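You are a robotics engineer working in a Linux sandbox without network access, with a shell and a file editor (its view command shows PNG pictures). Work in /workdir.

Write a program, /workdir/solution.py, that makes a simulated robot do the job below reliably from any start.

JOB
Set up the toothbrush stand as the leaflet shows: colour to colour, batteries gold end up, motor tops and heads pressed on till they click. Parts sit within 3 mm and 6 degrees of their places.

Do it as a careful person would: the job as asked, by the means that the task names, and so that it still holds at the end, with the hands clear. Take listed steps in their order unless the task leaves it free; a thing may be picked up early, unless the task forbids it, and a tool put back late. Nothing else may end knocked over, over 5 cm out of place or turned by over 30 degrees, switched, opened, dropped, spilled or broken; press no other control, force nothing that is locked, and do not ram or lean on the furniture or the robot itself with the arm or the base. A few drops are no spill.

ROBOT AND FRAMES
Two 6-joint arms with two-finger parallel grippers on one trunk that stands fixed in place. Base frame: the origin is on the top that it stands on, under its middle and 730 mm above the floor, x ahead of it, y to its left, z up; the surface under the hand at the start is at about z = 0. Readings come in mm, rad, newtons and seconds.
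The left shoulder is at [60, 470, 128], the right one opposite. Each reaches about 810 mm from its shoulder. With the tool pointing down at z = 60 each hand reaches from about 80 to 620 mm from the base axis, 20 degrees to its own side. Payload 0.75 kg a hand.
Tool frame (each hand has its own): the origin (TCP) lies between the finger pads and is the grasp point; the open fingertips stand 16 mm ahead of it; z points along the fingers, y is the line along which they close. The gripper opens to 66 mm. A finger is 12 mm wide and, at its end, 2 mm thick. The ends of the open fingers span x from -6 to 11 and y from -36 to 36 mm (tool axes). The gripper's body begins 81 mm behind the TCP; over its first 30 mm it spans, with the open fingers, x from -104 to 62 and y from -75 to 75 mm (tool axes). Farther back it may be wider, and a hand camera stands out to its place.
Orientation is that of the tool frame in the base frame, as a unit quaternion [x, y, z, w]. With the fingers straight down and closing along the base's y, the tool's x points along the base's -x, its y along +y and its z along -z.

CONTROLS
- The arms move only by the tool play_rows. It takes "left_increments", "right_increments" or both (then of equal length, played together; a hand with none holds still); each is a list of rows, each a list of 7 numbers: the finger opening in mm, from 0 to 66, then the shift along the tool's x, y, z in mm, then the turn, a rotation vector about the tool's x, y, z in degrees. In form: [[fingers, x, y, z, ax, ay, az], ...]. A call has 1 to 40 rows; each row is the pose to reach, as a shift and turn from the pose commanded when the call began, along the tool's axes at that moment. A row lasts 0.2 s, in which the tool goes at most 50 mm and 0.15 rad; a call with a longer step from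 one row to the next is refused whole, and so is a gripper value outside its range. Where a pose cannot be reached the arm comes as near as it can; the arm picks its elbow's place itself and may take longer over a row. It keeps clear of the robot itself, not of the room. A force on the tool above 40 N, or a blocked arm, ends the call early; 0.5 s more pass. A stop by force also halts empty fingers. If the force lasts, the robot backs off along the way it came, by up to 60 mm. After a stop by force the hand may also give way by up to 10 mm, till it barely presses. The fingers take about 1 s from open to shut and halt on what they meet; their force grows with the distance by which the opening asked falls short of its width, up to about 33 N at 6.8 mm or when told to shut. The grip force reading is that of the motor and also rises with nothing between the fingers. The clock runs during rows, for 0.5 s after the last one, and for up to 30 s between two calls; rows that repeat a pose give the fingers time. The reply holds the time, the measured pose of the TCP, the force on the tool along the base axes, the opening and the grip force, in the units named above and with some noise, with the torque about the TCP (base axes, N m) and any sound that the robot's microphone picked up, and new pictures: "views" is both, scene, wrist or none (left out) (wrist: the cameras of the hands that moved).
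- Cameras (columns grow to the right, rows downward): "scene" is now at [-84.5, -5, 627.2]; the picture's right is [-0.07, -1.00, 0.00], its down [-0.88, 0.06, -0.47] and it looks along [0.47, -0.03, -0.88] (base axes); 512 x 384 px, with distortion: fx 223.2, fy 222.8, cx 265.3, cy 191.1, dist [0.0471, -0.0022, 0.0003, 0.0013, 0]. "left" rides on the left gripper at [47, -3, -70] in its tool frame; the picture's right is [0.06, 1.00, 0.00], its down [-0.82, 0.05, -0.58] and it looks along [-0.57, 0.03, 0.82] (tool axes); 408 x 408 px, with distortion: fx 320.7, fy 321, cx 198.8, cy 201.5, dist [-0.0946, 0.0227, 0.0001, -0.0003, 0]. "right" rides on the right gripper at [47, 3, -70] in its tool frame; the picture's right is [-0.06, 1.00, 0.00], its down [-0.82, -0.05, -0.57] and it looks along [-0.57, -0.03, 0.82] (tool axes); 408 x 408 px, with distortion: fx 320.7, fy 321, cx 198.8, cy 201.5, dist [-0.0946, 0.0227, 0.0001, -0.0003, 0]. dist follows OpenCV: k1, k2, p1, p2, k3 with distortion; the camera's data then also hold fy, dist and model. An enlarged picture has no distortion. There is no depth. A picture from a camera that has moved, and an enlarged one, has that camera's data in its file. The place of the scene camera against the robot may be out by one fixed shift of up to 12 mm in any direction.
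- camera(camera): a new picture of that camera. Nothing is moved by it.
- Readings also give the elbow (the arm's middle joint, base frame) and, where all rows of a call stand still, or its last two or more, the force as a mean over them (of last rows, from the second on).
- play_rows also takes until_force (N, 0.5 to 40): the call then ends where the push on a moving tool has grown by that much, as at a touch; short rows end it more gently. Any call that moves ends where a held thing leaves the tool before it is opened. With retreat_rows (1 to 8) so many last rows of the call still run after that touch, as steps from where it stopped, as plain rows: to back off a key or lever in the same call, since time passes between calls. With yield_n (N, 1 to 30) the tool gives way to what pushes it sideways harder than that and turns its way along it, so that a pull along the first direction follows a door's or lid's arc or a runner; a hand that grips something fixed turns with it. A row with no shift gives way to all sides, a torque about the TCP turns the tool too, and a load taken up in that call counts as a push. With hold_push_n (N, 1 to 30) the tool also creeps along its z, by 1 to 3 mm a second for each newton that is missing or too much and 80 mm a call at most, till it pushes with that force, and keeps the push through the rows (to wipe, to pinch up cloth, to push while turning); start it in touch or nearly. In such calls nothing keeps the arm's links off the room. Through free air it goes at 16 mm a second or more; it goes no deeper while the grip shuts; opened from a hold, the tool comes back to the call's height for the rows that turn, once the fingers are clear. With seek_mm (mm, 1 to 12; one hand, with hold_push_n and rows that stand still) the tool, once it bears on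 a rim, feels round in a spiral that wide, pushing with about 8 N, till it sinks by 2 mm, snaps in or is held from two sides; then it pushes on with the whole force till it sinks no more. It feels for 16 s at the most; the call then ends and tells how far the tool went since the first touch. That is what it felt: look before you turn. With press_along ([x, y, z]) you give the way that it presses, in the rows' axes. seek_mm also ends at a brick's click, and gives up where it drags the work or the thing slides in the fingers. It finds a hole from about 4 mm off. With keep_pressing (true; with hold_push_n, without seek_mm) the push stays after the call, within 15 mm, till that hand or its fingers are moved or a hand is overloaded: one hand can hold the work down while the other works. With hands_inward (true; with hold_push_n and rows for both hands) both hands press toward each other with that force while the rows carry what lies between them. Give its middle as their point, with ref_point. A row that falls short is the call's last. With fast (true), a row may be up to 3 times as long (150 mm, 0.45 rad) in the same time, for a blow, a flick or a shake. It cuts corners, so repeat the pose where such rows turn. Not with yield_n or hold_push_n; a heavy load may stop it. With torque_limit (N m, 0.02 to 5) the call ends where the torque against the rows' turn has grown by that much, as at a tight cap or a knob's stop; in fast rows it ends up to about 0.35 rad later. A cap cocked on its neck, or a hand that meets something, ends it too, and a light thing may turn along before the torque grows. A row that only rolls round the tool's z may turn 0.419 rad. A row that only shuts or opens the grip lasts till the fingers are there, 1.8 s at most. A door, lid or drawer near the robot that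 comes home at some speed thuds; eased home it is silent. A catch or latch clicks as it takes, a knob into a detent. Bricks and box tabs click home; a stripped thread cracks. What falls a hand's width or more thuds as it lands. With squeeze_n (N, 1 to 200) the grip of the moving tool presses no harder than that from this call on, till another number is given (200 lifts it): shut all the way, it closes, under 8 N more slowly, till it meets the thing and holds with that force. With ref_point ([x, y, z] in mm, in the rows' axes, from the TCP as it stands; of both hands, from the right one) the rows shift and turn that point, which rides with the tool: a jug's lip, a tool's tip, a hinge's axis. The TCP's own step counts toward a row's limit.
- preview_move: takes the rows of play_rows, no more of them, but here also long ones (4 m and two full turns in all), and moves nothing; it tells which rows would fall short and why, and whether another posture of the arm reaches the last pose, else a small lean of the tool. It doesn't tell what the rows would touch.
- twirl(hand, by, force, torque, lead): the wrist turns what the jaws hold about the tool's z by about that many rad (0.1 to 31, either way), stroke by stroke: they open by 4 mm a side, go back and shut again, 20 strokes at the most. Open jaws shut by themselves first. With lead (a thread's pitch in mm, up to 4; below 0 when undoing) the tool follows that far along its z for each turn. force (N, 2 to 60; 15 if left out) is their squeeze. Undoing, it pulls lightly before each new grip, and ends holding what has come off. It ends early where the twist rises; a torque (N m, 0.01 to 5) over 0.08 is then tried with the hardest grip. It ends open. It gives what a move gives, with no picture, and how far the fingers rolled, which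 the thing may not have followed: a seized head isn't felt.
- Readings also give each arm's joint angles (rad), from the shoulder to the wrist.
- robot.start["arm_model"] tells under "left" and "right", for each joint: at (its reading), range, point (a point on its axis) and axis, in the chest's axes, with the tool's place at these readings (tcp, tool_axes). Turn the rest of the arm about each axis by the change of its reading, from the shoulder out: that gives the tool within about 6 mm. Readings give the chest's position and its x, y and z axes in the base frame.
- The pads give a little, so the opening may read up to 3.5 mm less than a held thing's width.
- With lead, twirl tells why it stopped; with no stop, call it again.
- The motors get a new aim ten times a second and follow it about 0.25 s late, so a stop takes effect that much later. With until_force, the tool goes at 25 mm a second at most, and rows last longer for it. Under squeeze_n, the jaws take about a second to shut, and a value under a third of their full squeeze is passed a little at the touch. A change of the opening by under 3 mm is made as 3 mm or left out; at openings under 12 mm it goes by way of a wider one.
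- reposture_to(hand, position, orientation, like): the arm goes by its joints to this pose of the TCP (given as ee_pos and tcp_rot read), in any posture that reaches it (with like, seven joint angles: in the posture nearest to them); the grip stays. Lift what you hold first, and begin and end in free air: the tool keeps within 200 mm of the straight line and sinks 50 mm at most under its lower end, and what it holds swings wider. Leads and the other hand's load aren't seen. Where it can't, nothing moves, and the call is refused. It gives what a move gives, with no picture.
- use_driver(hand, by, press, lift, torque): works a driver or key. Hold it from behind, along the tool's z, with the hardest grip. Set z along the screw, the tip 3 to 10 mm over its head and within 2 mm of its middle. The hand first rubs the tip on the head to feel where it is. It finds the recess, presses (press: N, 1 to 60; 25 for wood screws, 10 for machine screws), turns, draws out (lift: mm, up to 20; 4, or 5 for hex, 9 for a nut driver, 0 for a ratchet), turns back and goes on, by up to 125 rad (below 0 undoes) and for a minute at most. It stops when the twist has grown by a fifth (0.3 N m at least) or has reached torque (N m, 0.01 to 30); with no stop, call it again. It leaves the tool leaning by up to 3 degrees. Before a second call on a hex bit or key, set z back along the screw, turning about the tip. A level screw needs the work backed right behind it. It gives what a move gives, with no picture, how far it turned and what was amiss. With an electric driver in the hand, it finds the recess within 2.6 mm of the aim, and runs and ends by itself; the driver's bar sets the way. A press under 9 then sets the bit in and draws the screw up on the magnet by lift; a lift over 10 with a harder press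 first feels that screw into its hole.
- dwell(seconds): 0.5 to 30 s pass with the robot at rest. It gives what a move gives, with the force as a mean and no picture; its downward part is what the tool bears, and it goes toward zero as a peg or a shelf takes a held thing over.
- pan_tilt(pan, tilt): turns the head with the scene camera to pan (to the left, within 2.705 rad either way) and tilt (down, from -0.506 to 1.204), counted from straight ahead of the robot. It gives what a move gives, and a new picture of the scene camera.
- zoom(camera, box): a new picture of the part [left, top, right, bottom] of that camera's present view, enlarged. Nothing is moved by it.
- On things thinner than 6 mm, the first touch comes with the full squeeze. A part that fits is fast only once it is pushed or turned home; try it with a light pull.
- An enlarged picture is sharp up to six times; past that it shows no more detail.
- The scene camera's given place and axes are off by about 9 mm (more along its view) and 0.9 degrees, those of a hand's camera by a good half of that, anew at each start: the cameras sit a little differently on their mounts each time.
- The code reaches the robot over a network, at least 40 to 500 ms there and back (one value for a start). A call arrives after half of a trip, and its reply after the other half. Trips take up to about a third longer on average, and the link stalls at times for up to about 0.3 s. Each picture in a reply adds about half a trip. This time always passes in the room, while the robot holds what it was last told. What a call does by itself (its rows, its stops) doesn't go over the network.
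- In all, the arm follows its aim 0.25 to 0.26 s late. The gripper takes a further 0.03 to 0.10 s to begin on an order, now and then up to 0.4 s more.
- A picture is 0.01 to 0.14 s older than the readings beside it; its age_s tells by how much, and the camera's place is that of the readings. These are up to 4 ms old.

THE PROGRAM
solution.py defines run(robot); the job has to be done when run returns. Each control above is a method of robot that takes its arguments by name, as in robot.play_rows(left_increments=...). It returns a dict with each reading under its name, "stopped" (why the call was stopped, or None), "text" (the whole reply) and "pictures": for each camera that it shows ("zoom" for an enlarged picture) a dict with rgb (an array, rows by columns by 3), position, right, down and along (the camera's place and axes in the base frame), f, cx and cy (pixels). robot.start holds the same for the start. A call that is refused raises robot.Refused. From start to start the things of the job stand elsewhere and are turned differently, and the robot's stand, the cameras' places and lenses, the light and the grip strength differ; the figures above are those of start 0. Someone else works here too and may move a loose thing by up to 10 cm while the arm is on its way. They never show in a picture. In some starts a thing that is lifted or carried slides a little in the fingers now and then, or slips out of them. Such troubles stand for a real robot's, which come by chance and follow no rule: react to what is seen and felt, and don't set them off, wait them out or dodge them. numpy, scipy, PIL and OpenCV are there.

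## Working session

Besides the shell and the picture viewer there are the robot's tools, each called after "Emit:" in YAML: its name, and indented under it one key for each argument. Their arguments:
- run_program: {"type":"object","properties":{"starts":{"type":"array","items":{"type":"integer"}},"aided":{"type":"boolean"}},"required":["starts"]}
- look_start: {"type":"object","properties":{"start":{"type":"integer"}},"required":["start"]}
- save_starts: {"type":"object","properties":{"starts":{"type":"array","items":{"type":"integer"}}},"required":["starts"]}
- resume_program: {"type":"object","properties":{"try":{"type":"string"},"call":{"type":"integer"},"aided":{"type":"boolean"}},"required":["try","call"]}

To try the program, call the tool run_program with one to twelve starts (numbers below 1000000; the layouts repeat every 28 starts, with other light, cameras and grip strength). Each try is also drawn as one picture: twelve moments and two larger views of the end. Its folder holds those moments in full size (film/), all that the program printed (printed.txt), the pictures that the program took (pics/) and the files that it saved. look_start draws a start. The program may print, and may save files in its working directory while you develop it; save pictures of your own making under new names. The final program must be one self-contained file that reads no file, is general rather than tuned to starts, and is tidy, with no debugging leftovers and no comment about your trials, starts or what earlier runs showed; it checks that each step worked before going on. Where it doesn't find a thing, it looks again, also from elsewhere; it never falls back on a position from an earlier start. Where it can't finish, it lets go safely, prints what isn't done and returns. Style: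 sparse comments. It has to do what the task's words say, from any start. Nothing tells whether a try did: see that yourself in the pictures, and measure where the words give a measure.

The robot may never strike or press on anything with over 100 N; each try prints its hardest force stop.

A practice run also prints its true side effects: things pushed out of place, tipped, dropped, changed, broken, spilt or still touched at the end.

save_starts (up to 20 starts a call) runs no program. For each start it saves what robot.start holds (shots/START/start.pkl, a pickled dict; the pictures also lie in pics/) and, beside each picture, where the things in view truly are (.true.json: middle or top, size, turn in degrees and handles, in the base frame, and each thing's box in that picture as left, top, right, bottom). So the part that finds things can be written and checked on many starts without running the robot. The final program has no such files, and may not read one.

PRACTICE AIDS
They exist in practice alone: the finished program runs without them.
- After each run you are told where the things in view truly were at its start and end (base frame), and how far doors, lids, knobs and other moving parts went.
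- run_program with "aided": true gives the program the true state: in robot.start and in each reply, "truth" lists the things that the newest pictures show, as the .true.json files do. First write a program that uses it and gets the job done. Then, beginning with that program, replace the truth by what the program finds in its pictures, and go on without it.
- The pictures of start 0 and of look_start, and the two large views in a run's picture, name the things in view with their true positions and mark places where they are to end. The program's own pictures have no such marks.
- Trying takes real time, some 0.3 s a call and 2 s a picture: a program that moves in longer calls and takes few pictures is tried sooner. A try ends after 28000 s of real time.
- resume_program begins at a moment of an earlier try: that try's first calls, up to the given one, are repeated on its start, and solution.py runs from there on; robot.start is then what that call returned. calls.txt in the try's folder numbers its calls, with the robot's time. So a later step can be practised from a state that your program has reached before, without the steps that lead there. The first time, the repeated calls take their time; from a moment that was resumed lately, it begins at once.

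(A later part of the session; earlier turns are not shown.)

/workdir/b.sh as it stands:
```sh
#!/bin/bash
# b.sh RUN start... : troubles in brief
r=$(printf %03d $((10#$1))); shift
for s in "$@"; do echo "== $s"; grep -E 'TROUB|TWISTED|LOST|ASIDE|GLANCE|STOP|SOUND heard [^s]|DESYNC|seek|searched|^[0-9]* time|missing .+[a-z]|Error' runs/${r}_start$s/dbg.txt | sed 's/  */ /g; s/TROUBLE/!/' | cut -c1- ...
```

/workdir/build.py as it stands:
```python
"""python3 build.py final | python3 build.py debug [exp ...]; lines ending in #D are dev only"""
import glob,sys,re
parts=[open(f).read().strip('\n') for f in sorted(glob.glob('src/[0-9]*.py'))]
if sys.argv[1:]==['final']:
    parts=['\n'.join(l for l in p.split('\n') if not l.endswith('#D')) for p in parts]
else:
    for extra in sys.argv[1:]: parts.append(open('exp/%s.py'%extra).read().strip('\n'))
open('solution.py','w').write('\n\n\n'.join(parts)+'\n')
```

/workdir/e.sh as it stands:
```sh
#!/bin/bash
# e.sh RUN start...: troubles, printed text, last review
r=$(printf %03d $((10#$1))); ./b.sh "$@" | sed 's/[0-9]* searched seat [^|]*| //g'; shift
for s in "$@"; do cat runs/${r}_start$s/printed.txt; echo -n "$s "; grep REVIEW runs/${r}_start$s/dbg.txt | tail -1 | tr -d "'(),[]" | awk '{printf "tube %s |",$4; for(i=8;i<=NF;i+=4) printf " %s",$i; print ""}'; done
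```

```bash
cd /workdir && python3 build.py debug e8 && cat exp/e8.py && cat exp/state.py | head -80 && cat src/06_scene.py
```

```text
def run(robot):
    def f():
        job=Job(Recorder(robot)); job.prepare(); job.work(); job.finish(); checkpoint(job,job.scene.stand); summary(job)
    guarded(f)
exec(open('/workdir/exp/replay.py').read())
exec(open('/workdir/exp/debug.py').read().split('class Recorder')[1].join(['class Recorder','']).split('def guarded')[0])
_CALLS=[0];_N=[0]
class Dummy:
    start=None; Refused=Exception
def load(run,start,call=None):
    d='/workdir/runs/%03d_start%d/'%(run,start)
    calls=sorted(int(f[len(d)+5:-4]) for f in glob.glob(d+'state*.pkl'))
    c=calls[-1] if call is None else max([calls[0]]+[x for x in calls if x<=call])
    class U(pickle.Unpickler):
        def persistent_load(s,k): return Dummy if k=='robot' else globals()[k[6:]]
    return U(open(d+'state%d.pkl'%c,'rb')).load()[0]
def calls(run,start):
    f=open('/workdir/runs/%03d_start%d/log.pkl'%(run,start),'rb'); out=[None]
    while 1:
        try: out.append(pickle.load(f))
        except EOFError: return out
_load=load
def load(*a):
    j=_load(*a); sc=j.scene
    if not hasattr(sc,'base'):
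        sc.base=Frame(j.belief); sc.far_edge=650; j.planner.shunned=[]; j.trying=None
        for p in sc.parts: p.clicked=False
    if not hasattr(sc,'own'): sc.own=j.planner.own
    for p in sc.fixtures+sc.parts:
        if not hasattr(p,'vacated'): p.vacated=[]
        if not hasattr(p,'faced'): p.faced=p.kind!='handle' or not p.shape.is_round
    return j
def survey_at(job,run,start,n):
    """the survey from its overlay picture vNNN.jpg"""
    rgb=cv2.imread('/workdir/runs/%03d_start%d/v%03d.jpg'%(run,start,n))[...,::-1].copy()
    seen=apply(inverse(job.head.pose()),TABLE); seen=(seen[:,:2]/seen[:,2:]).clip([-1.08,-.55],[1.08,.55])*1100
    return View(job.head,rgb,1100,np.array(rgb.shape[1::-1])/2-(seen.min(0)+seen.max(0))/2)
# The things on the table: finding them in a picture and following them.

CIRCLE = about(EZ, np.arange(360) * DEG)[..., 0]
PAD = np.array([3.5, 0, 12])  # where the fingers pinch, in the tool frame


def block_distance(block, points):
    kind, middle, size = block
    x, y, z = np.moveaxis(points - middle, -1, 0)
    if kind == "post":
        r0, r1, height = size
        gaps = [np.hypot(x, y) - r0 - (r1 - r0) * np.clip(z / height + 0.5, 0, 1),
                np.abs(z) - height / 2]
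    elif kind == "box":
        gaps = [np.abs(x) - size[0], np.abs(y) - size[1], np.abs(z) - size[2]]
    else:
        run, half, height = size
        gaps = [((np.abs(x) - run) * height + z * run) / np.hypot(height, run), np.abs(y) - half,
                z - height]
    gaps = np.array(gaps)
    return np.sqrt((np.maximum(gaps, 0) ** 2).sum(0)) + np.minimum(gaps.max(0), 0)


class Thing(Frame):
    """`key` is the colour by which it is sought, `spot` a place on it with that colour.

    The state is "lost", "loose", "held" or "set"; `girth` rows are (z, radius) along its axis.
    """

    def __init__(self, belief, kind, shape, key, spot, girth=(), colour=None):
        super().__init__(belief)
        self.kind, self.shape, self.key, self.spot = kind, shape, key, np.array(spot, float)
        self.girth = np.array(girth, float).reshape(-1, 2)
        self.colour = colour
        self.name = f"{colour} {kind}" if colour else kind
        self.state = "lost"
        self.faced, self.unseen = kind != "handle", np.ones(360, bool)
        self.turns, self.shunned, self.vacated, self.clicked = 0, [], [], False

    def forget_front(self):
        """Its front has to be seen anew; until then a handle has a round model."""
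        self.faced, self.unseen = False, np.ones(360, bool)
        if self.kind == "handle":
            self.shape = handle_shape(self.key)

    def slip(self):
        """How much it may have moved unnoticed, and about which of its points."""
        turning = 6 * (not self.shape.is_round)
        if not len(self.girth):
            return spread([4, 4, 0], [0, 0, 2]), np.eye(4)
        if self.state == "set":
            play = 0.3 if self.parent.state == "set" else 1.5
            return spread([play / 2, play / 2, 0.5], [play, play, turning]), np.eye(4)
        if self.state == "loose" and self.kind == "head" and self.parent:
            return spread([0.7, 0.7, 3], [2, 2, turning]), np.eye(4)
        if self.state == "held":
            return spread([3, 0.7, 3], [2, 7, turning * 20 / self.girth[0, 1]]), self.pinch()
        return spread(4, [6, 6, turning]), pose(p=self.shape.middle)

    def pinch(self):
        """In a held part: the frame on its axis between the pads, with y from pad to pad."""
        height = point(inverse(self.local), PAD)[2]
        return pose(frame(EZ, np.cross(self.local[1, :3], EZ)), EZ * height)

    def distance(self, points):
        local = apply(inverse(self.pose()), points)
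        return np.min([block_distance(block, local) for block in self.shape.blocks], 0)

    def beads(self):
        """Spheres along the axis that fill the thing: middles and radii."""
        z, radius = self.girth.T
        at = np.linspace(z[0] + radius[0], z[-1] - radius[-1], 8)
        return at[:, None] * EZ, np.interp(at, z, radius)

    def rests(self, rng, count, upright):
        """Random rotations in which it may rest."""
        if not len(self.girth):
            return about(EZ, rng.uniform(-18, 18, count) * DEG)
        lean = rng.choice([90.0, 55.0, 180.0], count, p=[0.5, 0.43, 0.07]) * (not upright)
        lean[lean == 55] = rng.uniform(15, 120, (lean == 55).sum())
        heading, roll = rng.uniform(0, 2 * np.pi, (2, count))
        return about(EZ, heading) @ about(EY, lean * DEG) @ about(EZ, roll)


class Scene:
    def __init__(self, belief, head, arms):
        self.belief, self.head, self.arms = belief, head, arms
        self.base, self.top, self.far_edge = Frame(belief), None, np.inf
        self.own = [post(0, z, r, at=arm.mount[:2, 3]) for arm in arms  # the robot's feet and mast
                    for z, r in ((30, 108), (190, 102))] + [post(0, 700, 58, at=(-20, 0))]
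        self.stand = Thing(belief, "stand", stand_shape(), YELLOW, (SOCKET_X, ROW["yellow"], 36))
        self.boards = [Thing(belief, "board", board_shape(*size), BOARD, (0, 0, BOARD_Z))
                       for size in ((13, 20), (2.5, 22))]
        self.leaflet = Thing(belief, "leaflet", leaflet_shape(), WHITE, (12, 0, 36))
        self.fixtures = [self.stand, self.leaflet] + self.boards
        self.parts = [
            Thing(belief, "beaker", beaker_shape(), ORANGE, EZ * 40, [(0, 24), (75, 28)]),
            Thing(belief, "tube", tube_shape(), TEAL, EZ * 60, [(0, 14), (45, 13), (110, 2)])]
        for kind, shape, z, girth in (("handle", handle_shape, 51, [(0, 13), (78, 13)]),
                                      ("top", top_shape, 15, [(0, 13), (33, 13), (47, 5), (59, 2)]),
                                      ("head", head_shape, 8, [(0, 6.5), (45, 4), (66, 6.5)])):
            self.parts += [Thing(belief, kind, shape(colour), colour, EZ * z, girth, name)
                           for name, colour in COLOURS.items()]
        cell = battery_shape()
        self.parts += [Thing(belief, "battery", cell, GOLD, EZ * 42, [(0, 7), (50, 7)])
                       for _ in COLOURS]

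    def known(self, but=()):
        return [t for t in self.fixtures + self.parts if t.state != "lost" and t not in but]

    def find_table(self, view):
        """The outline of the table top, as far as the view shows it."""
        wood = AGREEMENT[:, [WOOD, BOARD]].max(1)[view.cell[::4, ::4]] > 0.2
        wood = cv2.morphologyEx(np.uint8(wood), cv2.MORPH_OPEN, np.ones((7, 7), np.uint8))
        _, blob, boxes, _ = cv2.connectedComponentsWithStats(wood)
        large = boxes[:, 4] > 0.1 * wood.sum()
        camera = view.camera.pose()
        rays = view.rays(np.argwhere(large[blob] & (blob > 0))[::7, ::-1] * 4) @ camera[:3, :3].T
        rays = rays[rays[:, 2] < -0.2]
        hull = ConvexHull((camera[:3, 3] - rays * camera[2, 3] / rays[:, 2:])[:, :2])
        self.top, self.far_edge = hull.equations, max(hull.max_bound[0] - 25, 620)

    def on_table(self, points, margin=0):
        return (points[..., :2] @ self.top[:, :2].T + self.top[:, 2]).max(-1) < -margin

    def ground(self, points, margin=0, slope=1e9):
        """The height of the flat top under each point."""
        z = np.zeros(points.shape[:-1])
        for thing in self.boards + [self.stand]:
            if thing.state != "lost":
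                _, _, size = thing.shape.blocks[0]
                local = apply(inverse(thing.pose()), points)
                inside = (size[:2] + margin - np.abs(local[..., :2])).min(-1)
                z = np.maximum(z, np.minimum(inside * slope, 2 * size[2]))
        return z

    def solids(self, view, but):
        """All else that may stand in the view, with its pose in the camera."""
        to_camera = inverse(view.camera.pose())
        solids = [(t.shape, to_camera @ t.pose()) for t in self.known([but])]
        return solids + [solid for arm in self.arms for solid in arm.solids(view.camera)]

    def take_in(self, view, thing, fit, others):
        shape, (T, (H, y), _) = thing.shape, fit
        far = np.linalg.norm(point(T, shape.middle))
        ray = pose(frame(inverse(T)[:3, 3] - shape.middle, EX), shape.middle)
        slack = adjoint(ray) * spread(0.1 + far * np.array([4e-4, 4e-4, 0.3 / shape.radius]),
                                      0.1 + 10 / shape.radius)
        if thing in self.parts and not shape.is_round:
            tip = apply(T, shape.corners[shape.corners[:, 2] > 1.6 * shape.middle[2]])
            telling = {"tube": True, "head": abs(unit(inverse(T)[:2, 3])[0]) < 0.85}.get(thing.kind)
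            clear = telling and in_sight(view, tip, others).mean() > 0.85 \
                and (far > 135 or not isinstance(thing.parent, Thing))
            slack = np.c_[slack, spread(0, [0, 0, 0.5 + far / 300 if clear else 40])]
        self.belief.fuse(view.camera, thing, T, H, y, np.eye(len(y)) + H @ slack @ slack.T @ H.T)
        if thing in self.parts and thing.state == "loose" and thing.parent is None:
            self.keep_above_ground(thing, ray)
        if thing.kind == "handle" or thing.kind == "head" and thing.state != "held":
            self.read_front(view, thing, others)

    def keep_above_ground(self, part, ray):
        """Lifts a part that seems sunk into its ground, mostly along the line of sight `ray`."""
        for _ in range(2):
            T = part.pose()
            points = apply(T, part.shape.corners)
            gaps = points[:, 2] - self.ground(points, -5, 1)
            if gaps.min() > -0.7:
                return
            part.loosen(spread([0, 0, -gaps.min()], 0), ray)
            H = np.r_[T[2, :3], np.cross(part.shape.corners[gaps.argmin()], T[2, :3])][None]
            self.belief.fuse(self.base, part, T, H, -gaps.min(keepdims=True), np.eye(1) * 0.7 ** 2)

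    def see_fingers(self, view, arm):
        """Fits the empty fingers, which tells how the camera sits on the hand. True if seen."""
        T, shape = inverse(arm.camera.local), fingers_shape(round(arm.opening, 1))
        prior = self.belief.doubt(arm.camera, arm)
        start = align(view, shape, T, prior)
        fit = fit_edges(view, shape, T, prior, start, [], 8)
        if not fit or fit[2] < 0.75:
            return False
        H, y = fit[1]
        slack = H * spread([0.3, 0.1, 0.3], 0.2)
        self.belief.fuse(arm.camera, arm, fit[0], H, y, np.eye(6) + slack @ slack.T)
        return True

    @staticmethod
    def measure(view, thing, T, prior, others):
        """A fit of the thing near T that the picture bears out, or None."""
        shape, start = thing.shape, T
        mask, _ = visible_skin(view, shape, T, others)
        J = view.slopes(T, shape.skin[0][mask][::10]).reshape(-1, 6)
        blur = np.sqrt(2 * np.mean((J @ prior * J).sum(1))) if len(J) else 0
        if blur > 3:
            start = align(view, shape, T, prior, mask)
        fit = fit_edges(view, shape, T, prior, start, others, int(np.clip(2 * blur, 3, 6)))
        return fit if borne_out(view, shape, fit, others) else None

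    def track_held(self, view, part, keen):
        """The same as track() for a part in the fingers, which may have slid or rolled."""
        T = inverse(view.camera.pose()) @ part.pose()
        shape, others = part.shape, self.solids(view, part)
        shaded, maps = view.in_shade(), edge_maps(view)
        prior, (slip, about) = self.belief.doubt(view.camera, part), part.slip()

        def widened(sigma):
            return prior + (adjoint(about) * sigma) @ (adjoint(about) * sigma).T

        def rating(at):
            return outline_rating(view, maps, shape, at, others)

        def best_fit(starts, allowed):
            fits = [fit_edges(shaded, shape, T, allowed, start, others, 3) for start in starts]
            rated = [(rating(fit[0])(fit[0]), fit) for fit in fits
                     if borne_out(shaded, shape, fit, others)]
            return max(rated, key=lambda pair: pair[0], default=(0, None))

        step = np.r_[slip[:5], slip[5] / 6]
        rolls = T @ flat(0, 0, step[5] * np.arange(-11, 12, 2.0)[:, None]) if step[5] else [T]
        starts = sorted((best_pose(at, widened(step), rating(at), 480) for at in rolls),
                        key=lambda pair: -pair[1])
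        merit, fit = best_fit([T, best_pose(T, prior, rating(T), 480)[0]], prior)
        merit *= bool(fit) and surprise(fit, T, prior) < 25
        wide_merit, wide = best_fit([start for start, _ in starts[:3]], widened(slip))
        if DEBUG: print('held %.2f/%.2f'%(merit,wide_merit),wide and (difference(T,wide[0])/spread(1,1)).round(),wide and '%.2f %d'%(wide[2],surprise(wide,T,prior)))  #D
        if wide and wide[2] > 0.65 and wide_merit > merit + (0.035 if keen else 0.15):
            merit, fit = wide_merit, wide
            if surprise(wide, T, prior) > 12:
                part.loosen(slip * max(1, np.sqrt(surprise(wide, T, widened(slip)))), about)
        if merit:
            self.take_in(view, part, fit, others)
            return True
        return False if self.has_gone(view, part) else None

    def track(self, view, thing, keen=False):
        """True if seen, False if it should be seen and is not there, None if the view can't tell.

        Where the expected pose fits badly (if keen: less than well), a slip is allowed for.
        """
        if thing.state == "held":
            in_view = view.camera.parent is thing.parent
            return self.track_held(view, thing, keen) if in_view else None
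        T = inverse(view.camera.pose()) @ thing.pose()
        shape, others = thing.shape, self.solids(view, thing)
        mask, area = visible_skin(view, shape, T, others)
        share = mask.sum() / max((area > 0).sum(), 1)
        if area[mask].sum() < 150 or share < (0.25 if thing in self.parts else 0.03):
            return None
        prior = self.belief.doubt(view.camera, thing)
        fit = self.measure(view, thing, T, prior, others)
< truncated lines 287-342 >
...[best, :2]) / score[best] * DEG
        sigma *= 0.7 if part.kind == "head" else 0.9
        measured = T @ flat(0, 0, angle * DEG)
        if part.shape.is_round:
            part.local = part.local @ inverse(T) @ measured
            part.loosen(spread(0, [0, 0, 20]))
            part.shape = handle_shape(part.key, True)
        elif (angle * DEG / 2.5) ** 2 > sigma ** 2 + self.belief.doubt(view.camera, part)[5, 5]:
            if part.faced and score[best] < 0.55:
                return
            part.loosen(spread(0, [0, 0, angle]))
        part.faced = True
        if part.parent and (sigma < 2.5 * DEG or abs(angle) > 8): note('   button', part.name, 'yaw %.1f (%.1f) sigma %.1f score %.2f off %d' % (yaw_of(view.camera.pose() @ measured) / DEG - 90, angle, sigma / DEG, score[best], wrap(best - np.arctan2(eye[1], eye[0]) / DEG, 360)))  #D
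        self.belief.fuse(view.camera, part, measured, np.eye(6)[5:] / sigma, np.zeros(1), np.eye(1))

    def unexplained(self, view):
        """The view's cells, changed so that what known things account for counts for no other."""
        camera, (width, height) = view.camera.pose(), view.size
        rays = view.rays(np.mgrid[:width:4, :height:4].T + 1.5) @ camera[:3, :3].T
        hits = camera[:3, 3] - rays * camera[2, 3] / np.minimum(rays[..., 2:], -0.01)
        top = self.on_table(hits, 8)
        cell = np.where(top.repeat(4, 0).repeat(4, 1)[:height, :width], view.cell, BLANK)
        fixed = [thing.shape for thing in self.fixtures]
        for shape, T in self.solids(view, None):
            for low, high, colours in zip(shape.low, shape.high, shape.colour):
                seen = apply(T, np.vstack([low, high]))
                if seen[:, 2].min() < 10 or shape in fixed[2:]:
                    continue
                hull = cv2.convexHull(np.int32(view.project(seen).clip(-9999, 9999).round()))
                corner, end = (v[0].clip(0, view.size) for v in (hull.min(0), hull.max(0)))
                if (end <= corner).any():
                    continue
                mask = np.zeros((end - corner)[::-1], np.uint8)
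                cv2.fillConvexPoly(mask, hull - np.int32(corner), 1)
                at = tuple((np.argwhere(mask) + corner[::-1]).T)
                own = view.cell[at]
                hidden = (AGREEMENT[own, colours[0]] > -0.5) & (cell[at] != BLANK)
                if shape not in fixed or colours[0] not in (WHITE, OTHER):
                    cell[at] = np.where(hidden, BLANK, cell[at])
                else:
                    cell[at] = np.where(hidden, own + BLANK + 1, cell[at])
        return cell

    def guesses(self, view, thing, cell, upright):
        """Likely poses in the base frame, bred from pixels of the thing's key colour."""
        rng, camera = np.random.default_rng(0), view.camera.pose()
        eye, is_part = camera[:3, 3], thing in self.parts
        grain = 0.4 * thing.girth[0, 1] if is_part else 12
        step = max(2, int(view.f / max(eye[2] * 1.2, 60) * grain))
        keyed = cv2.blur(AGREEMENT[:, thing.key][cell], (step, step))[::step, ::step]
        rays = view.rays(np.argwhere(keyed > 0.25)[:, ::-1] * step) @ camera[:3, :3].T
        rays = rays[rays[:, 2] < -0.15]

        def settle(rays, R):
            height = -(R[:, 2] @ (thing.shape.corners[::4] - thing.spot).T).min(1)
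            z = height
            for _ in range(1 + is_part):
                poses = pose(R, eye + rays * ((z - eye[2]) / rays[:, 2])[:, None] - R @ thing.spot)
                z = height + self.ground(point(poses, thing.shape.middle))
            return poses

        if self.leaflet.state != "lost":
            hits = eye + rays * (thing.spot[2] + 15 - eye[2]) / rays[:, 2:]
            rays = rays[self.leaflet.distance(hits) > 0]
        if not len(rays):
            return []
        few = is_part and upright
        count = int(np.clip(50 * len(rays), 2000, 12000)) // (1 + 2 * few)
        rays, R = rays[rng.integers(len(rays), size=count)], thing.rests(rng, count, upright)
        for width in (0.6, 0.35, 0.2, 0):
            poses = settle(rays, R)
            scores = np.concatenate([skin_scores(view, thing.shape, some, np.s_[::6], cell)
                                     for some in np.array_split(inverse(camera) @ poses, 8)])
            scores[~self.is_possible(thing, poses, 8)] = -np.inf
            order, families, places = np.argsort(-scores), [], []
            most, near = (9 if width else 6) - 3 * few, thing.shape.radius
            while len(order) and len(families) < most and scores[order[0]] > 0:
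                apart = np.linalg.norm(point(poses[order] - poses[order[0]], thing.spot), axis=1)
                alike = (apart < near * 0.6) & (R[order, :, 2] @ R[order[0], :, 2] > 0.93)
                families.append(np.resize(order[alike][:3], 120))
                places.append(point(poses[order[0]], thing.spot))
                crowded = (np.linalg.norm(places - places[-1], axis=1) < near).sum() > 3
                order = order[~(alike | crowded & (apart < near))]
            if not families or not width:
                return [poses[family[0]] for family in families]
            parents = np.concatenate(families)
            noise = rng.normal(size=(len(parents), 6)) * width
            noise[np.arange(len(parents)) % 120 < 3] = 0
            rays = unit(rays[parents] + noise[:, :3] * 2 * step / view.f)
            R = about(EZ, noise[:, 3] * (0.3 if is_part else 0.1)) @ R[parents] \
                @ about(EZ, noise[:, 4] * is_part)

    def is_possible(self, thing, poses, slack):
        """Whether the poses are on the table and keep out of the other things."""
        spots = point(poses, thing.spot)
        possible = self.on_table(spots, 0 if thing in self.parts else 60)
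        possible &= np.min([block_distance(block, spots) for block in self.own], 0) > 0
        if thing in self.boards and self.stand.state != "lost":
            side = 1 if thing is self.boards[0] else -1
            possible &= (spots[:, 1] - self.stand.pose()[1, 3]) * side > BOARD_HALF
        if len(thing.girth):
            beads, radii = thing.beads()
            beads, radii = apply(poses, beads[::3]), radii[::3]
            for other in self.fixtures[:2] if len(poses) > 1 else self.known([thing] + self.boards):
                if other.state != "lost":
                    possible &= (other.distance(beads) > radii - slack).all(1)
        return possible

    def gap_below(self, thing, T):
        """How far the thing floats over all that could bear it; below 0, how far it is sunk."""
        points = apply(T, np.vstack([thing.shape.corners[::4], thing.shape.skin[0][::6]]))
        gaps = [other.distance(points).min() + 3 for other in self.known([thing] + self.boards)]
        floats = min(gaps + [(points[:, 2] - self.ground(points, 2)).min()])
        return max(floats, 0) + min((points[:, 2] - self.ground(points, -3, 1)).min(), 0)

    def rest_at(self, thing, T, free):
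        """Starts the thing afresh, resting about at T; `free` widens what the table leaves open."""
        middle, upright = point(T, thing.shape.middle), tilt_of(T) < 0.1
        roll, span = 0 if thing.shape.is_round else 20, 20 if upright else thing.shape.radius
        at_edge = self.ground(middle[None], span)[0] != self.ground(middle[None], -span)[0]
        if thing is self.leaflet:
            sigma = spread([15, 15, 2], [0.5, 1.5, 6])
        elif thing in self.fixtures:
            sigma = spread([15, 15, 0.3], [0.1, 0.1, 6])
        elif upright:
            sigma = spread([7, 7, 0.5 + 4 * at_edge], [0.7, 0.7, roll])
        else:
            level = abs(T[2, 2]) < 0.03 and not at_edge
            sigma = spread([7, 7, 2 if level else 5], [1 + roll, 5 if level else 12, 12])
        thing.put(None, T)
        thing.loosen(sigma * [free, free, 1, 1, 1, np.sqrt(free)],
                     inverse(T) @ pose(frame(EZ, EX if upright else T[:3, 2]), middle))

    def search(self, view, thing):
        """Looks for a lost thing in the view. True if found."""
        if thing.kind == "handle":
            thing.forget_front()
        cell, others = self.unexplained(view), self.solids(view, thing)
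        camera, shape = view.camera.pose(), thing.shape

        def judge(guess):
            for again in (True, False):
                self.rest_at(thing, guess, 1)
                prior, T = self.belief.doubt(view.camera, thing), inverse(camera) @ guess
                start = align(view, shape, T, prior, np.s_[::2], cell, 100)
                reach = 5 if thing in self.parts else 16
                fit = fit_edges(view, shape, T, prior, start, others, reach)
                if fit is None:
                    return 0, guess, fit
                fitted = camera @ fit[0]
                gap = self.gap_below(thing, fitted) if thing in self.parts else 0
                if not (again and abs(gap) > 2.5 and fit[2] > 0.5):
                    break
                ray = point(fitted, shape.middle) - camera[:3, 3]
                guess = moved(fitted, ray * gap / max(-ray[2], 1))
            agreement, area = skin_agreement(view, shape, fit[0], others)
            score = skin_scores(view, shape, fit[0][None], cell=cell)[0]
            if DEBUG: print('   ',thing.name,point(camera@fit[0],shape.middle).round(),'tilt %d/%d found %.2f agree %.2f score %d area %d gap %.1f'%(tilt_of(guess)/DEG,tilt_of(camera@fit[0])/DEG,fit[2],agreement,score,area,gap),again)  #D
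            good = fit[2] > 0.5 and agreement > 0.9 - fit[2] and abs(gap) < 5 + camera[2, 3] / 50 \
                and score > max(100, area * (0.12 if thing in self.fixtures[1:] else 0.3)) \
                and self.is_possible(thing, fitted[None], 7)[0]
            return good * score * fit[2] ** 2 * (1.2 if tilt_of(guess) < 0.1 else 1), guess, fit

        def best_of(guesses):
            return max(map(judge, guesses), key=lambda verdict: verdict[0], default=(0, None, None))

        guesses = self.guesses(view, thing, cell, True)
        if thing in self.parts:
            guesses += self.guesses(view, thing, cell, False)
        merit, guess, fit = best_of(guesses)
        if merit and thing.kind == "head":
            merit, guess, fit = best_of(guess @ flat(0, 0, AROUND[::4, None]))
        if merit:
            self.rest_at(thing, guess, 20)
            thing.state = "loose"
            self.take_in(view, thing, fit, others)
        return merit > 0

    def try_at(self, view, part, T, leaning=False):
        """Sees whether a lost part stands at T, or leans with its foot near T, turned any way."""
        if part.kind == "handle":
            part.forget_front()
        shape, others, camera = part.shape, self.solids(view, part), view.camera.pose()
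        sigma = spread([0.7, 0.7, 2], [1.5, 1.5, 20 * (not shape.is_round)])
        starts = T @ flat(0, 0, AROUND[::len(AROUND) if shape.is_round else 3, None])
        if leaning:
            sigma, cell = sigma * [3, 3, 1, 3, 3, 1], self.unexplained(view)
            prior = np.diag(spread([2, 2, 4], [20, 20, 0]) ** 2)
            starts = [camera @ align(view, shape, start, prior, cell=cell, count=600)
                      for start in inverse(camera) @ starts]

        def judge(start):
            part.put(None, start, sigma)
            prior = self.belief.doubt(view.camera, part)
            fit = self.measure(view, part, inverse(camera) @ start, prior, others)
            good = fit and fit[2] > 0.65 and skin_agreement(view, shape, fit[0], others)[0] > 0.3
            return fit[2] if good else 0, start, fit

        merit, start, fit = max(map(judge, starts), key=lambda verdict: verdict[0])
        if not merit:
            return False
        part.put(None, start @ flat(0, 0, yaw_of(inverse(start) @ camera @ fit[0])), sigma)
        prior, expected = self.belief.doubt(view.camera, part), inverse(camera) @ part.pose()
        part.state = "loose"
        fit = fit_edges(view, shape, expected, prior, fit[0], others, 3) or fit
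        self.take_in(view, part, fit, others)
        return True

    def search_again(self, view, thing, at=None):
        """Looks for the thing at a pose or anywhere; if it is not found, all stays as it was."""
        before = dict(vars(thing)), self.belief.P.copy()
        thing.state = "lost"
        if self.search(view, thing) if at is None else self.try_at(view, thing, at):
            return True
        vars(thing).update(before[0])
        self.belief.P = before[1]
        return False


def button_scores(view, handle, T, others):
    """For each direction round a handle: how much its white button seems to be there."""
    rows = np.array([-3, -1.5, 0, 1.5, 3, -13])
    seen = apply(T, CIRCLE * 13.5 + EZ * (BUTTON_Z + rows[:, None, None]))
    facing = unit(inverse(T)[:3, 3] - EZ * BUTTON_Z - CIRCLE * 13.5)
    clear = in_sight(view, seen, others) & ((facing * CIRCLE).sum(1) > 0.1) \
        & ((unit(facing * [1, 1, 0]) * CIRCLE).sum(1) > 0.3)
    clear &= first_hits(unit(seen[2]), [(handle.shape, T)])[2] != WHITE
    agree = AGREEMENT[view.cells_at(view.project(seen))]
    white = (agree[..., WHITE] - agree[..., handle.key]) / 2
    white = (white[:-1] - (white[-1] * clear[-1] + 0.5).clip(0)) * clear[:-1]
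    apart = np.abs(wrap(np.arange(360)[:, None] - np.arange(360), 360))
    inside = apart < 20 * np.sqrt(1 - (rows[:-1, None, None] / 6) ** 2)
    return np.einsum("rab,rb->a", inside, white) / inside[:, 0].sum()


def tuft_scores(view, head, T, others):
    """For each direction round a head: how much its coloured middle tufts seem to be there."""
    face = np.array([sideways(9.9, BRUSH_Z, radius) for radius in (1.2, 2.2, 3, 4.6, 5.4)])
    seen = apply(T @ flat(0, 0, np.arange(360)[:, None] * DEG), face.reshape(-1, 3))
    rgb = cv2.remap(view.rgb, np.float32(view.project(seen)), None, cv2.INTER_LINEAR) + 0.1
    tints = 2 * np.log(rgb[..., :2] / rgb[..., 1:])
    tints -= np.median(tints[:, 3 * SIDES:], 1, keepdims=True)
    way = TINT[head.key, :2] - TINT[WHITE, :2]
    tinge = np.clip((tints @ way - np.abs(tints @ [way[1], -way[0]])) / (0.7 * way @ way), 0, 1)
    score = tinge[:, :3 * SIDES].mean(1) - tinge[:, 3 * SIDES:].mean(1)
    facing = CIRCLE @ unit(inverse(T)[:3, 3] - EZ * BRUSH_Z)
    clear = in_sight(view, seen[:, 3 * SIDES::8], others).all(1) & (facing > 0.2)
    return clear * (score - 0.5 * (score < 0.1) * (facing > 0.35))


def borne_out(view, shape, fit, others):
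    """Whether the picture has enough of the edges and colours that a fit calls for."""
    return fit and fit[2] > 0.5 \
        and skin_agreement(view, shape, fit[0], others)[0] > min(0.1, 1.4 - 2 * fit[2])


def surprise(fit, expected, prior):
    """The squared distance of a fit from the expected pose, in standard deviations."""
    T, (H, y), _ = fit
    miss = y - H @ difference(T, expected)
    doubt = prior + np.diag(spread(0.3, 0.5) ** 2)
    return miss @ np.linalg.solve(H @ doubt @ H.T + np.eye(6), miss)
```

Emit:
run_program:
  starts: [22,21]

```text
start 22: the program ran to its end; ended at 1693 s after 914 calls; force stops 0; side effects: none; picture: runs/046_start22/film.png
truly, at the start (base frame, mm): red brush handle middle [279.0, 307.0, 47.0], turned -90.0 degrees; black brush battery middle [281.0, 402.0, 33.0], turned -148.0 degrees; yellow brush handle middle [353.0, 412.0, 47.0], turned -65.0 degrees; black brush battery middle [325.0, 330.0, 33.0], turned 76.0 degrees; green brush handle middle [318.0, 249.0, 47.0], turned 0.0 degrees; black brush battery middle [208.0, 473.0, 7.0], turned 0.0 degrees; blue brush handle middle [280.0, 441.0, 47.0], turned 171.0 degrees; black brush battery middle [409.0, 364.0, 25.0], turned -36.0 degrees; orange rinse beaker middle [387.0, 275.0, 46.0], turned 153.0 degrees; teal toothpaste tube middle [389.0, -144.0, 63.0], turned -113.0 degrees; red motor top middle [311.0, -111.0, 21.0], turned -47.0 degrees; red brush head middle [213.0, -261.0, 41.0], turned -90.0 degrees; yellow motor top middle [327.0, -261.0, 21.0], turned 52.0 degrees; yellow brush head middle [213.0, -207.0, 41.0], turned -90.0 degrees; green motor top middle [370.0, -78.0, 21.0], turned 83.0 degrees; green brush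 head middle [213.0, -153.0, 41.0], turned -90.0 degrees
truly, at the end (base frame, mm): red brush handle middle [241.0, 161.0, 55.0], turned -89.0 degrees; yellow brush handle middle [241.0, 107.0, 55.0], turned -88.0 degrees; black brush battery middle [242.0, 53.0, 83.0], turned 72.0 degrees; green brush handle middle [241.0, 53.0, 55.0], turned -90.0 degrees; blue brush handle middle [241.0, -1.0, 55.0], turned -90.0 degrees; black brush battery middle [241.0, 107.0, 83.0], turned -40.0 degrees; orange rinse beaker middle [303.0, 133.0, 54.0], turned 143.0 degrees; teal toothpaste tube middle [304.0, 26.0, 71.0], turned -90.0 degrees; red motor top middle [241.0, 161.0, 124.0], turned -76.0 degrees; red brush head middle [240.0, 161.0, 171.0], turned -88.0 degrees; yellow motor top middle [241.0, 107.0, 124.0], turned -145.0 degrees; yellow brush head middle [240.0, 107.0, 171.0], turned -88.0 degrees; green motor top middle [241.0, 53.0, 124.0], turned 104.0 degrees; green brush head middle [240.0, 53.0, 171.0], turned -91.0 degrees; blue motor top middle [241.0, -1.0, 124.0], turned -20.0 degrees; blue brush head middle [239.0, -1.0, 171.0], turned -90.0 degrees

start 21: the program ran to its end; ended at 358 s after 222 calls; force stops 0; side effects: tb blue handle is still touched; picture: runs/046_start21/film.png
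truly, at the start (base frame, mm): red brush handle middle [276.0, 202.0, 47.0], turned -87.0 degrees; black brush battery middle [272.0, 265.0, 33.0], turned -28.0 degrees; yellow brush handle middle [330.0, 316.0, 47.0], turned -139.0 degrees; black brush battery middle [248.0, 298.0, 33.0], turned 169.0 degrees; green brush handle middle [379.0, 310.0, 47.0], turned 115.0 degrees; black brush battery middle [232.0, 224.0, 33.0], turned 99.0 degrees; blue brush handle middle [219.0, 390.0, 13.0], turned 6.0 degrees; black brush battery middle [328.0, 154.0, 33.0], turned -180.0 degrees; orange rinse beaker middle [362.0, 235.0, 46.0], turned -107.0 degrees; teal toothpaste tube middle [372.0, -236.0, 63.0], turned -116.0 degrees; red motor top middle [287.0, -183.0, 21.0], turned 103.0 degrees; red brush head middle [205.0, -354.0, 41.0], turned -90.0 degrees; yellow motor top middle [414.0, -134.0, 13.0], turned 57.0 degrees; yellow brush head middle [204.0, -300.0, 41.0], turned -90.0 degrees; green motor top middle [358.0, -333.0, 21.0], turned 48.0 degrees; green brush head middle [204.0, -246.0, 41.0], turned -90.0 degrees
truly, at the end (base frame, mm): red brush handle middle [241.0, 61.0, 55.0], turned -90.0 degrees; black brush battery middle [272.0, 265.0, 33.0], turned -28.0 degrees; yellow brush handle middle [241.0, 7.0, 55.0], turned -90.0 degrees; black brush battery middle [248.0, 298.0, 33.0], turned 169.0 degrees; green brush handle middle [241.0, -47.0, 55.0], turned -90.0 degrees; black brush battery middle [232.0, 224.0, 33.0], turned 99.0 degrees; blue brush handle middle [254.0, 397.0, 13.0], turned -44.0 degrees; black brush battery middle [328.0, 154.0, 33.0], turned -180.0 degrees; orange rinse beaker middle [302.0, 34.0, 54.0], turned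 -108.0 degrees; teal toothpaste tube middle [302.0, -74.0, 71.0], turned -90.0 degrees; red motor top middle [289.0, -183.0, 21.0], turned 15.0 degrees; red brush head middle [205.0, -354.0, 41.0], turned -90.0 degrees; yellow motor top middle [414.0, -134.0, 13.0], turned 57.0 degrees; yellow brush head middle [204.0, -300.0, 41.0], turned -90.0 degrees; green motor top middle [357.0, -333.0, 21.0], turned 138.0 degrees; green brush head middle [204.0, -246.0, 41.0], turned -90.0 degrees
Not done: the blue handle is not in its place.
Not done: the red top is not in its place.
Not done: the yellow top is not in its place.
Not done: the green top is not in its place.
Not done: the blue top is not in its place.
Not done: the red head is not in its place.
Not done: the yellow head is not in its place.
Not done: the green head is not in its place.
Not done: the blue head is not in its place.
Not done: the battery is not in its place.
Not done: the battery is not in its place.
Not done: the battery is not in its place.
Not done: the battery is not in its place.
```

```bash
cd /workdir && ./e.sh 46 21 22 | cut -c1-1500; cat s.sh; tail -c 9000 runs/046_start21/dbg.txt | cut -c1-250
```

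```text
== 21
174 ! out of reach | 175 ! it found no way there; nothing moved | (+38) 222 time 209 | 
== 22
20 survey 1 missing ['battery', 'battery'] | 205 seek battery False 66 | (+12) 239 seek battery True 79 | (+16) 303 seek battery True 103 | 311 searched True 107 | 686 ! the yellow head has moved | 688 DESYNC [ 2.9 -0.5 -0.5 -0.1 -0.1 3. ] | 688 ! the left hand does not follow | 718 ! the yellow head has moved | 914 time 1049 | 
Not done: the blue handle is not in its place.
Not done: the red top is not in its place.
Not done: the yellow top is not in its place.
Not done: the green top is not in its place.
Not done: the blue top is not in its place.
Not done: the red head is not in its place.
Not done: the yellow head is not in its place.
Not done: the green head is not in its place.
Not done: the blue head is not in its place.
Not done: the battery is not in its place.
Not done: the battery is not in its place.
Not done: the battery is not in its place.
Not done: the battery is not in its place.
21 22 tube 0.9 | 1.0 2.1 -0.4 1.1 2.2 1.7 -2.4 -0.3
#!/bin/bash
# s.sh RUN START FROM TO [width]
awk -v a=$3 -v b=$4 '$1>=a && $1<=b' runs/$(printf %03d $((10#$1)))_start$2/dbg.txt | grep -v ' button ' | sed 's/  */ /g; s/\[ /[/g; s/-0\. /0 /g; s/0\. /0 /g' | cut -c1-${5:-130}
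2 score 0.91 off -18
123   v38 True d [ 0.1  0.  -0.   0.  -0.1 -0.1] cam 0.3 n4 
123  hover [-0.9 -0.2 31.5  0.1  0.1 -0.2]
124  entered [ 0.5  0.  21.6 -0.3 -0.  -0.1] [ 0.2 -2.4  3.7]
125  down [-0.3 -0.   0.6 -0.5  0.1  0. ] [ 2.1 -0.7  3.6]
128    button yellow handle yaw -90.6 (-0.7) sigma 2.0 score 0.83 off -17
128   v39 True d [-0.2 -0.2 -0.2  0.3 -0.2 -0.3] cam 0.2 n4 
128 SET yellow handle [ 0.3  0.2  0.2 -0.3] False
128 ===== green handle 139s
128 plan green handle cost 1.8 left tilt 0 at 65 room 20.0
128    hover at 45
132   v40 True d [-0.9  1.7  0.8  0.2  0.1 -1.1] cam 1.6 n4 
132 plan green handle cost 1.7 left tilt 0 at 65 room 20.0
132    hover at 45
134   v41 True d [ 0.3 -0.1 -0.2  0.  -0.  -0. ] cam 0.4 n3 
138   v42 True d [-0.1 -0.2  0.2  0.  -0.   0.1] cam 0.3 n1 
138 at grasp [ 0.3 -0.7  1.2  0.3  0.1 -0.2]
139 closed 24.8 want 26.0
141    button green handle yaw -244.3 (0.3) sigma 1.1 score 0.90 off -2
141   v43 True d [ 0.9  0.3  0.3  0.5 -0.2  0.3] cam 0.2 n3 
141 goes to 0 [236.2 -46.9  17.3] left 0.0
143    button green handle yaw -90.5 (-0.2) sigma 1.2 score 0.87 off -2
143   v44 True d [-0.  -0.1 -0.1 -0.   0.1 -0.1] cam 0.9 n6 
145    button green handle yaw -90.2 (-0.2) sigma 1.1 score 0.89 off -2
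145   v45 True d [ 0.   0.  -0.1  0.  -0.  -0.1] cam 0.3 n3 
145  hover [-1.2  1.7 31.4  0.4  0.3 -0.2]
147    button green handle yaw -90.0 (0.1) sigma 1.1 score 0.89 off -2
147   v46 True d [ 0.  0. -0. -0.  0.  0.] cam 0.2 n3 
147  hover [-0.4 -1.7 36.8 -0.3  0.1 -0.1]
148  entered [-0.2 -0.2 22.6 -0.1  0.  -0. ] [  4.4 -12.8   1.9]
149  down [-0.2  0.2  0.1 -0.1  0.   0. ] [-0.2 -2.7  3.1]
152    button green handle yaw -89.9 (-0.0) sigma 1.9 score 0.84 off -1
152   v47 True d [-0.3 -0.3 -0.1  0.2 -0.1 -0.1] cam 0.5 n4 
152 SET green handle [ 0.7 -0.6  0.3  0.1] False
152 ===== blue handle 172s
154   v48 True d [ 2.4  0.4  3.2  1.  -0.2  0.2] cam 1.5 n3 
154 plan blue handle cost 17.2 left tilt 115 at 42 room 8.2
154    hover at 45
158   v49 True d [ 0.2 -1.3  0.8  0.3 -0.1 -0. ] cam 0.6 n2 
158 plan blue handle cost 17.1 left tilt 115 at 42 room 9.1
158    hover at 45
160   v50 True d [ 0.   0.9  0.4  0.3 -0.1  0.2] cam 0.6 n1 
162   v51 True d [ 0.2  0.1  0.   0.2 -0.1  0.1] cam 0.3 n1 
165 at grasp [ 0.3 -0.5  0.1  0.2  0.2  0.2]
166 closed 24.8 want 26.0
168   v52 True d [ 0.1  0.  -0.6  0.4 -0.8 -0. ] cam 0.0 n1 
168 goes to 8 [222.4 372.4  13. ] left 13.7
170   v53 True d [ 0.1  0.  -0.  -0.1  0.1 -0. ] cam 0.0 n1 
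172   v54 True d [-0.1 -0.4  0.3  0.   0.1  0.1] cam 0.0 n1 
172  hover [ 0.2 -0.2 10.   0.4  0.2  0. ]
173  entered [-1.2  0.3 -0.6  0.2 -0.1  0.4] [ 2.2  2.7 -2. ]
174 TROUBLE out of reach
175 REFUSED reposture_to it found no way there; nothing moved
175 TROUBLE it found no way there; nothing moved
176 REFUSED reposture_to it found no way there; nothing moved
176 TROUBLE it found no way there; nothing moved
177 REFUSED reposture_to it found no way there; nothing moved
177 TROUBLE it found no way there; nothing moved
178 REFUSED reposture_to it found no way there; nothing moved
178 TROUBLE it found no way there; nothing moved
179 REFUSED reposture_to it found no way there; nothing moved
179 TROUBLE it found no way there; nothing moved
180 REFUSED reposture_to it found no way there; nothing moved
180 TROUBLE it found no way there; nothing moved
181 REFUSED reposture_to it found no way there; nothing moved
181 TROUBLE it found no way there; nothing moved
182 REFUSED reposture_to it found no way there; nothing moved
182 TROUBLE it found no way there; nothing moved
183 REFUSED reposture_to it found no way there; nothing moved
183 TROUBLE it found no way there; nothing moved
184 REFUSED reposture_to it found no way there; nothing moved
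184 TROUBLE it found no way there; nothing moved
185 REFUSED reposture_to it found no way there; nothing moved
185 TROUBLE it found no way there; nothing moved
186 REFUSED reposture_to it found no way there; nothing moved
186 TROUBLE it found no way there; nothing moved
187 REFUSED reposture_to it found no way there; nothing moved
187 TROUBLE it found no way there; nothing moved
188 REFUSED reposture_to it found no way there; nothing moved
188 TROUBLE it found no way there; nothing moved
189 REFUSED reposture_to it found no way there; nothing moved
189 TROUBLE it found no way there; nothing moved
190 REFUSED reposture_to it found no way there; nothing moved
190 TROUBLE it found no way there; nothing moved
191 REFUSED reposture_to it found no way there; nothing moved
191 TROUBLE it found no way there; nothing moved
192 REFUSED reposture_to it found no way there; nothing moved
192 TROUBLE it found no way there; nothing moved
193 REFUSED reposture_to it found no way there; nothing moved
193 TROUBLE it found no way there; nothing moved
194 REFUSED reposture_to it found no way there; nothing moved
194 TROUBLE it found no way there; nothing moved
195 REFUSED reposture_to it found no way there; nothing moved
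195 TROUBLE it found no way there; nothing moved
196 REFUSED reposture_to it found no way there; nothing moved
196 TROUBLE it found no way there; nothing moved
197 REFUSED reposture_to it found no way there; nothing moved
197 TROUBLE it found no way there; nothing moved
198 REFUSED reposture_to it found no way there; nothing moved
198 TROUBLE it found no way there; nothing moved
199 REFUSED reposture_to it found no way there; nothing moved
199 TROUBLE it found no way there; nothing moved
200 REFUSED reposture_to it found no way there; nothing moved
200 TROUBLE it found no way there; nothing moved
201 REFUSED reposture_to it found no way there; nothing moved
201 TROUBLE it found no way there; nothing moved
202 REFUSED reposture_to it found no way there; nothing moved
202 TROUBLE it found no way there; nothing moved
203 REFUSED reposture_to it found no way there; nothing moved
203 TROUBLE it found no way there; nothing moved
204 REFUSED reposture_to it found no way there; nothing moved
204 TROUBLE it found no way there; nothing moved
205 REFUSED reposture_to it found no way there; nothing moved
205 TROUBLE it found no way there; nothing moved
206 REFUSED reposture_to it found no way there; nothing moved
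206 TROUBLE it found no way there; nothing moved
207 REFUSED reposture_to it found no way there; nothing moved
207 TROUBLE it found no way there; nothing moved
208 REFUSED reposture_to it found no way there; nothing moved
208 TROUBLE it found no way there; nothing moved
209 REFUSED reposture_to it found no way there; nothing moved
209 TROUBLE it found no way there; nothing moved
210 REFUSED reposture_to it found no way there; nothing moved
210 TROUBLE it found no way there; nothing moved
211 REFUSED reposture_to it found no way there; nothing moved
211 TROUBLE it found no way there; nothing moved
212 REFUSED reposture_to it found no way there; nothing moved
212 TROUBLE it found no way there; nothing moved
213 REFUSED reposture_to it found no way there; nothing moved
213 TROUBLE it found no way there; nothing moved
214 REFUSED reposture_to it found no way there; nothing moved
215 REFUSED reposture_to it found no way there; nothing moved
216 REFUSED reposture_to it found no way there; nothing moved
217 REFUSED reposture_to it found no way there; nothing moved
218 REFUSED reposture_to it found no way there; nothing moved
219 REFUSED reposture_to it found no way there; nothing moved
220 REFUSED reposture_to it found no way there; nothing moved
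221 REFUSED reposture_to it found no way there; nothing moved
222 REFUSED reposture_to it found no way there; nothing moved
222 ===== stand 209s
222 end stand loose [269.9 -19.8  23.5] tilt 0.2 yaw -90.1
222 end leaflet loose [542.8 -20.7 134. ] tilt 0.1 yaw -91.9
222 end board loose [274.9 229.9   9.9] tilt 0.0 yaw -86.6
222 end board loose [ 272.6 -273.4   10.9] tilt 0.0 yaw -89.4
222 end beaker set [297.7  34.1  54.7] tilt 0.1 yaw 89.9
222 end tube set [295.6 -74.   71.8] tilt 2.1 yaw 89.9
222 end red handle set [235.8  61.3  56.3] tilt 0.2 yaw -89.8
222 end yellow handle set [234.9   7.3  56.3] tilt 0.4 yaw -90.3
222 end green handle set [235.4 -46.6  56.4] tilt 0.1 yaw -89.9
222 end blue handle held [248.1 400.6  13.4] tilt 89.9 yaw -134.8
222 end red top loose [ 283.7 -183.2   22. ] tilt 88.4 yaw -254.1
222 end yellow top loose [ 410.4 -134.    13.1] tilt 89.2 yaw -213.7
222 end green top loose [ 354.6 -334.2   21.8] tilt 87.7 yaw -128.1
222 end blue top loose [ 267.4 -226.6   21.6] tilt 88.3 yaw -49.7
222 end red head loose [ 201.2 -355.4   41.2] tilt 0.4 yaw -90.2
222 end yellow head loose [ 200.7 -301.3   41.1] tilt 0.1 yaw -89.3
222 end green head loose [ 200.2 -247.1   41.1] tilt 0.3 yaw -88.9
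222 end blue head loose [ 199.5 -192.9   41.2] tilt 0.1 yaw -89.8
222 end battery loose [242.6 299.6  32.8] tilt 0.3 yaw -258.1
222 end battery loose [266.6 265.8  32.7] tilt 0.2 yaw -212.0
222 end battery loose [323.3 154.6  32.6] tilt 0.4 yaw -222.2
222 end battery loose [226.8 225.3  32.8] tilt 0.2 yaw -267.1
222 time 209
```

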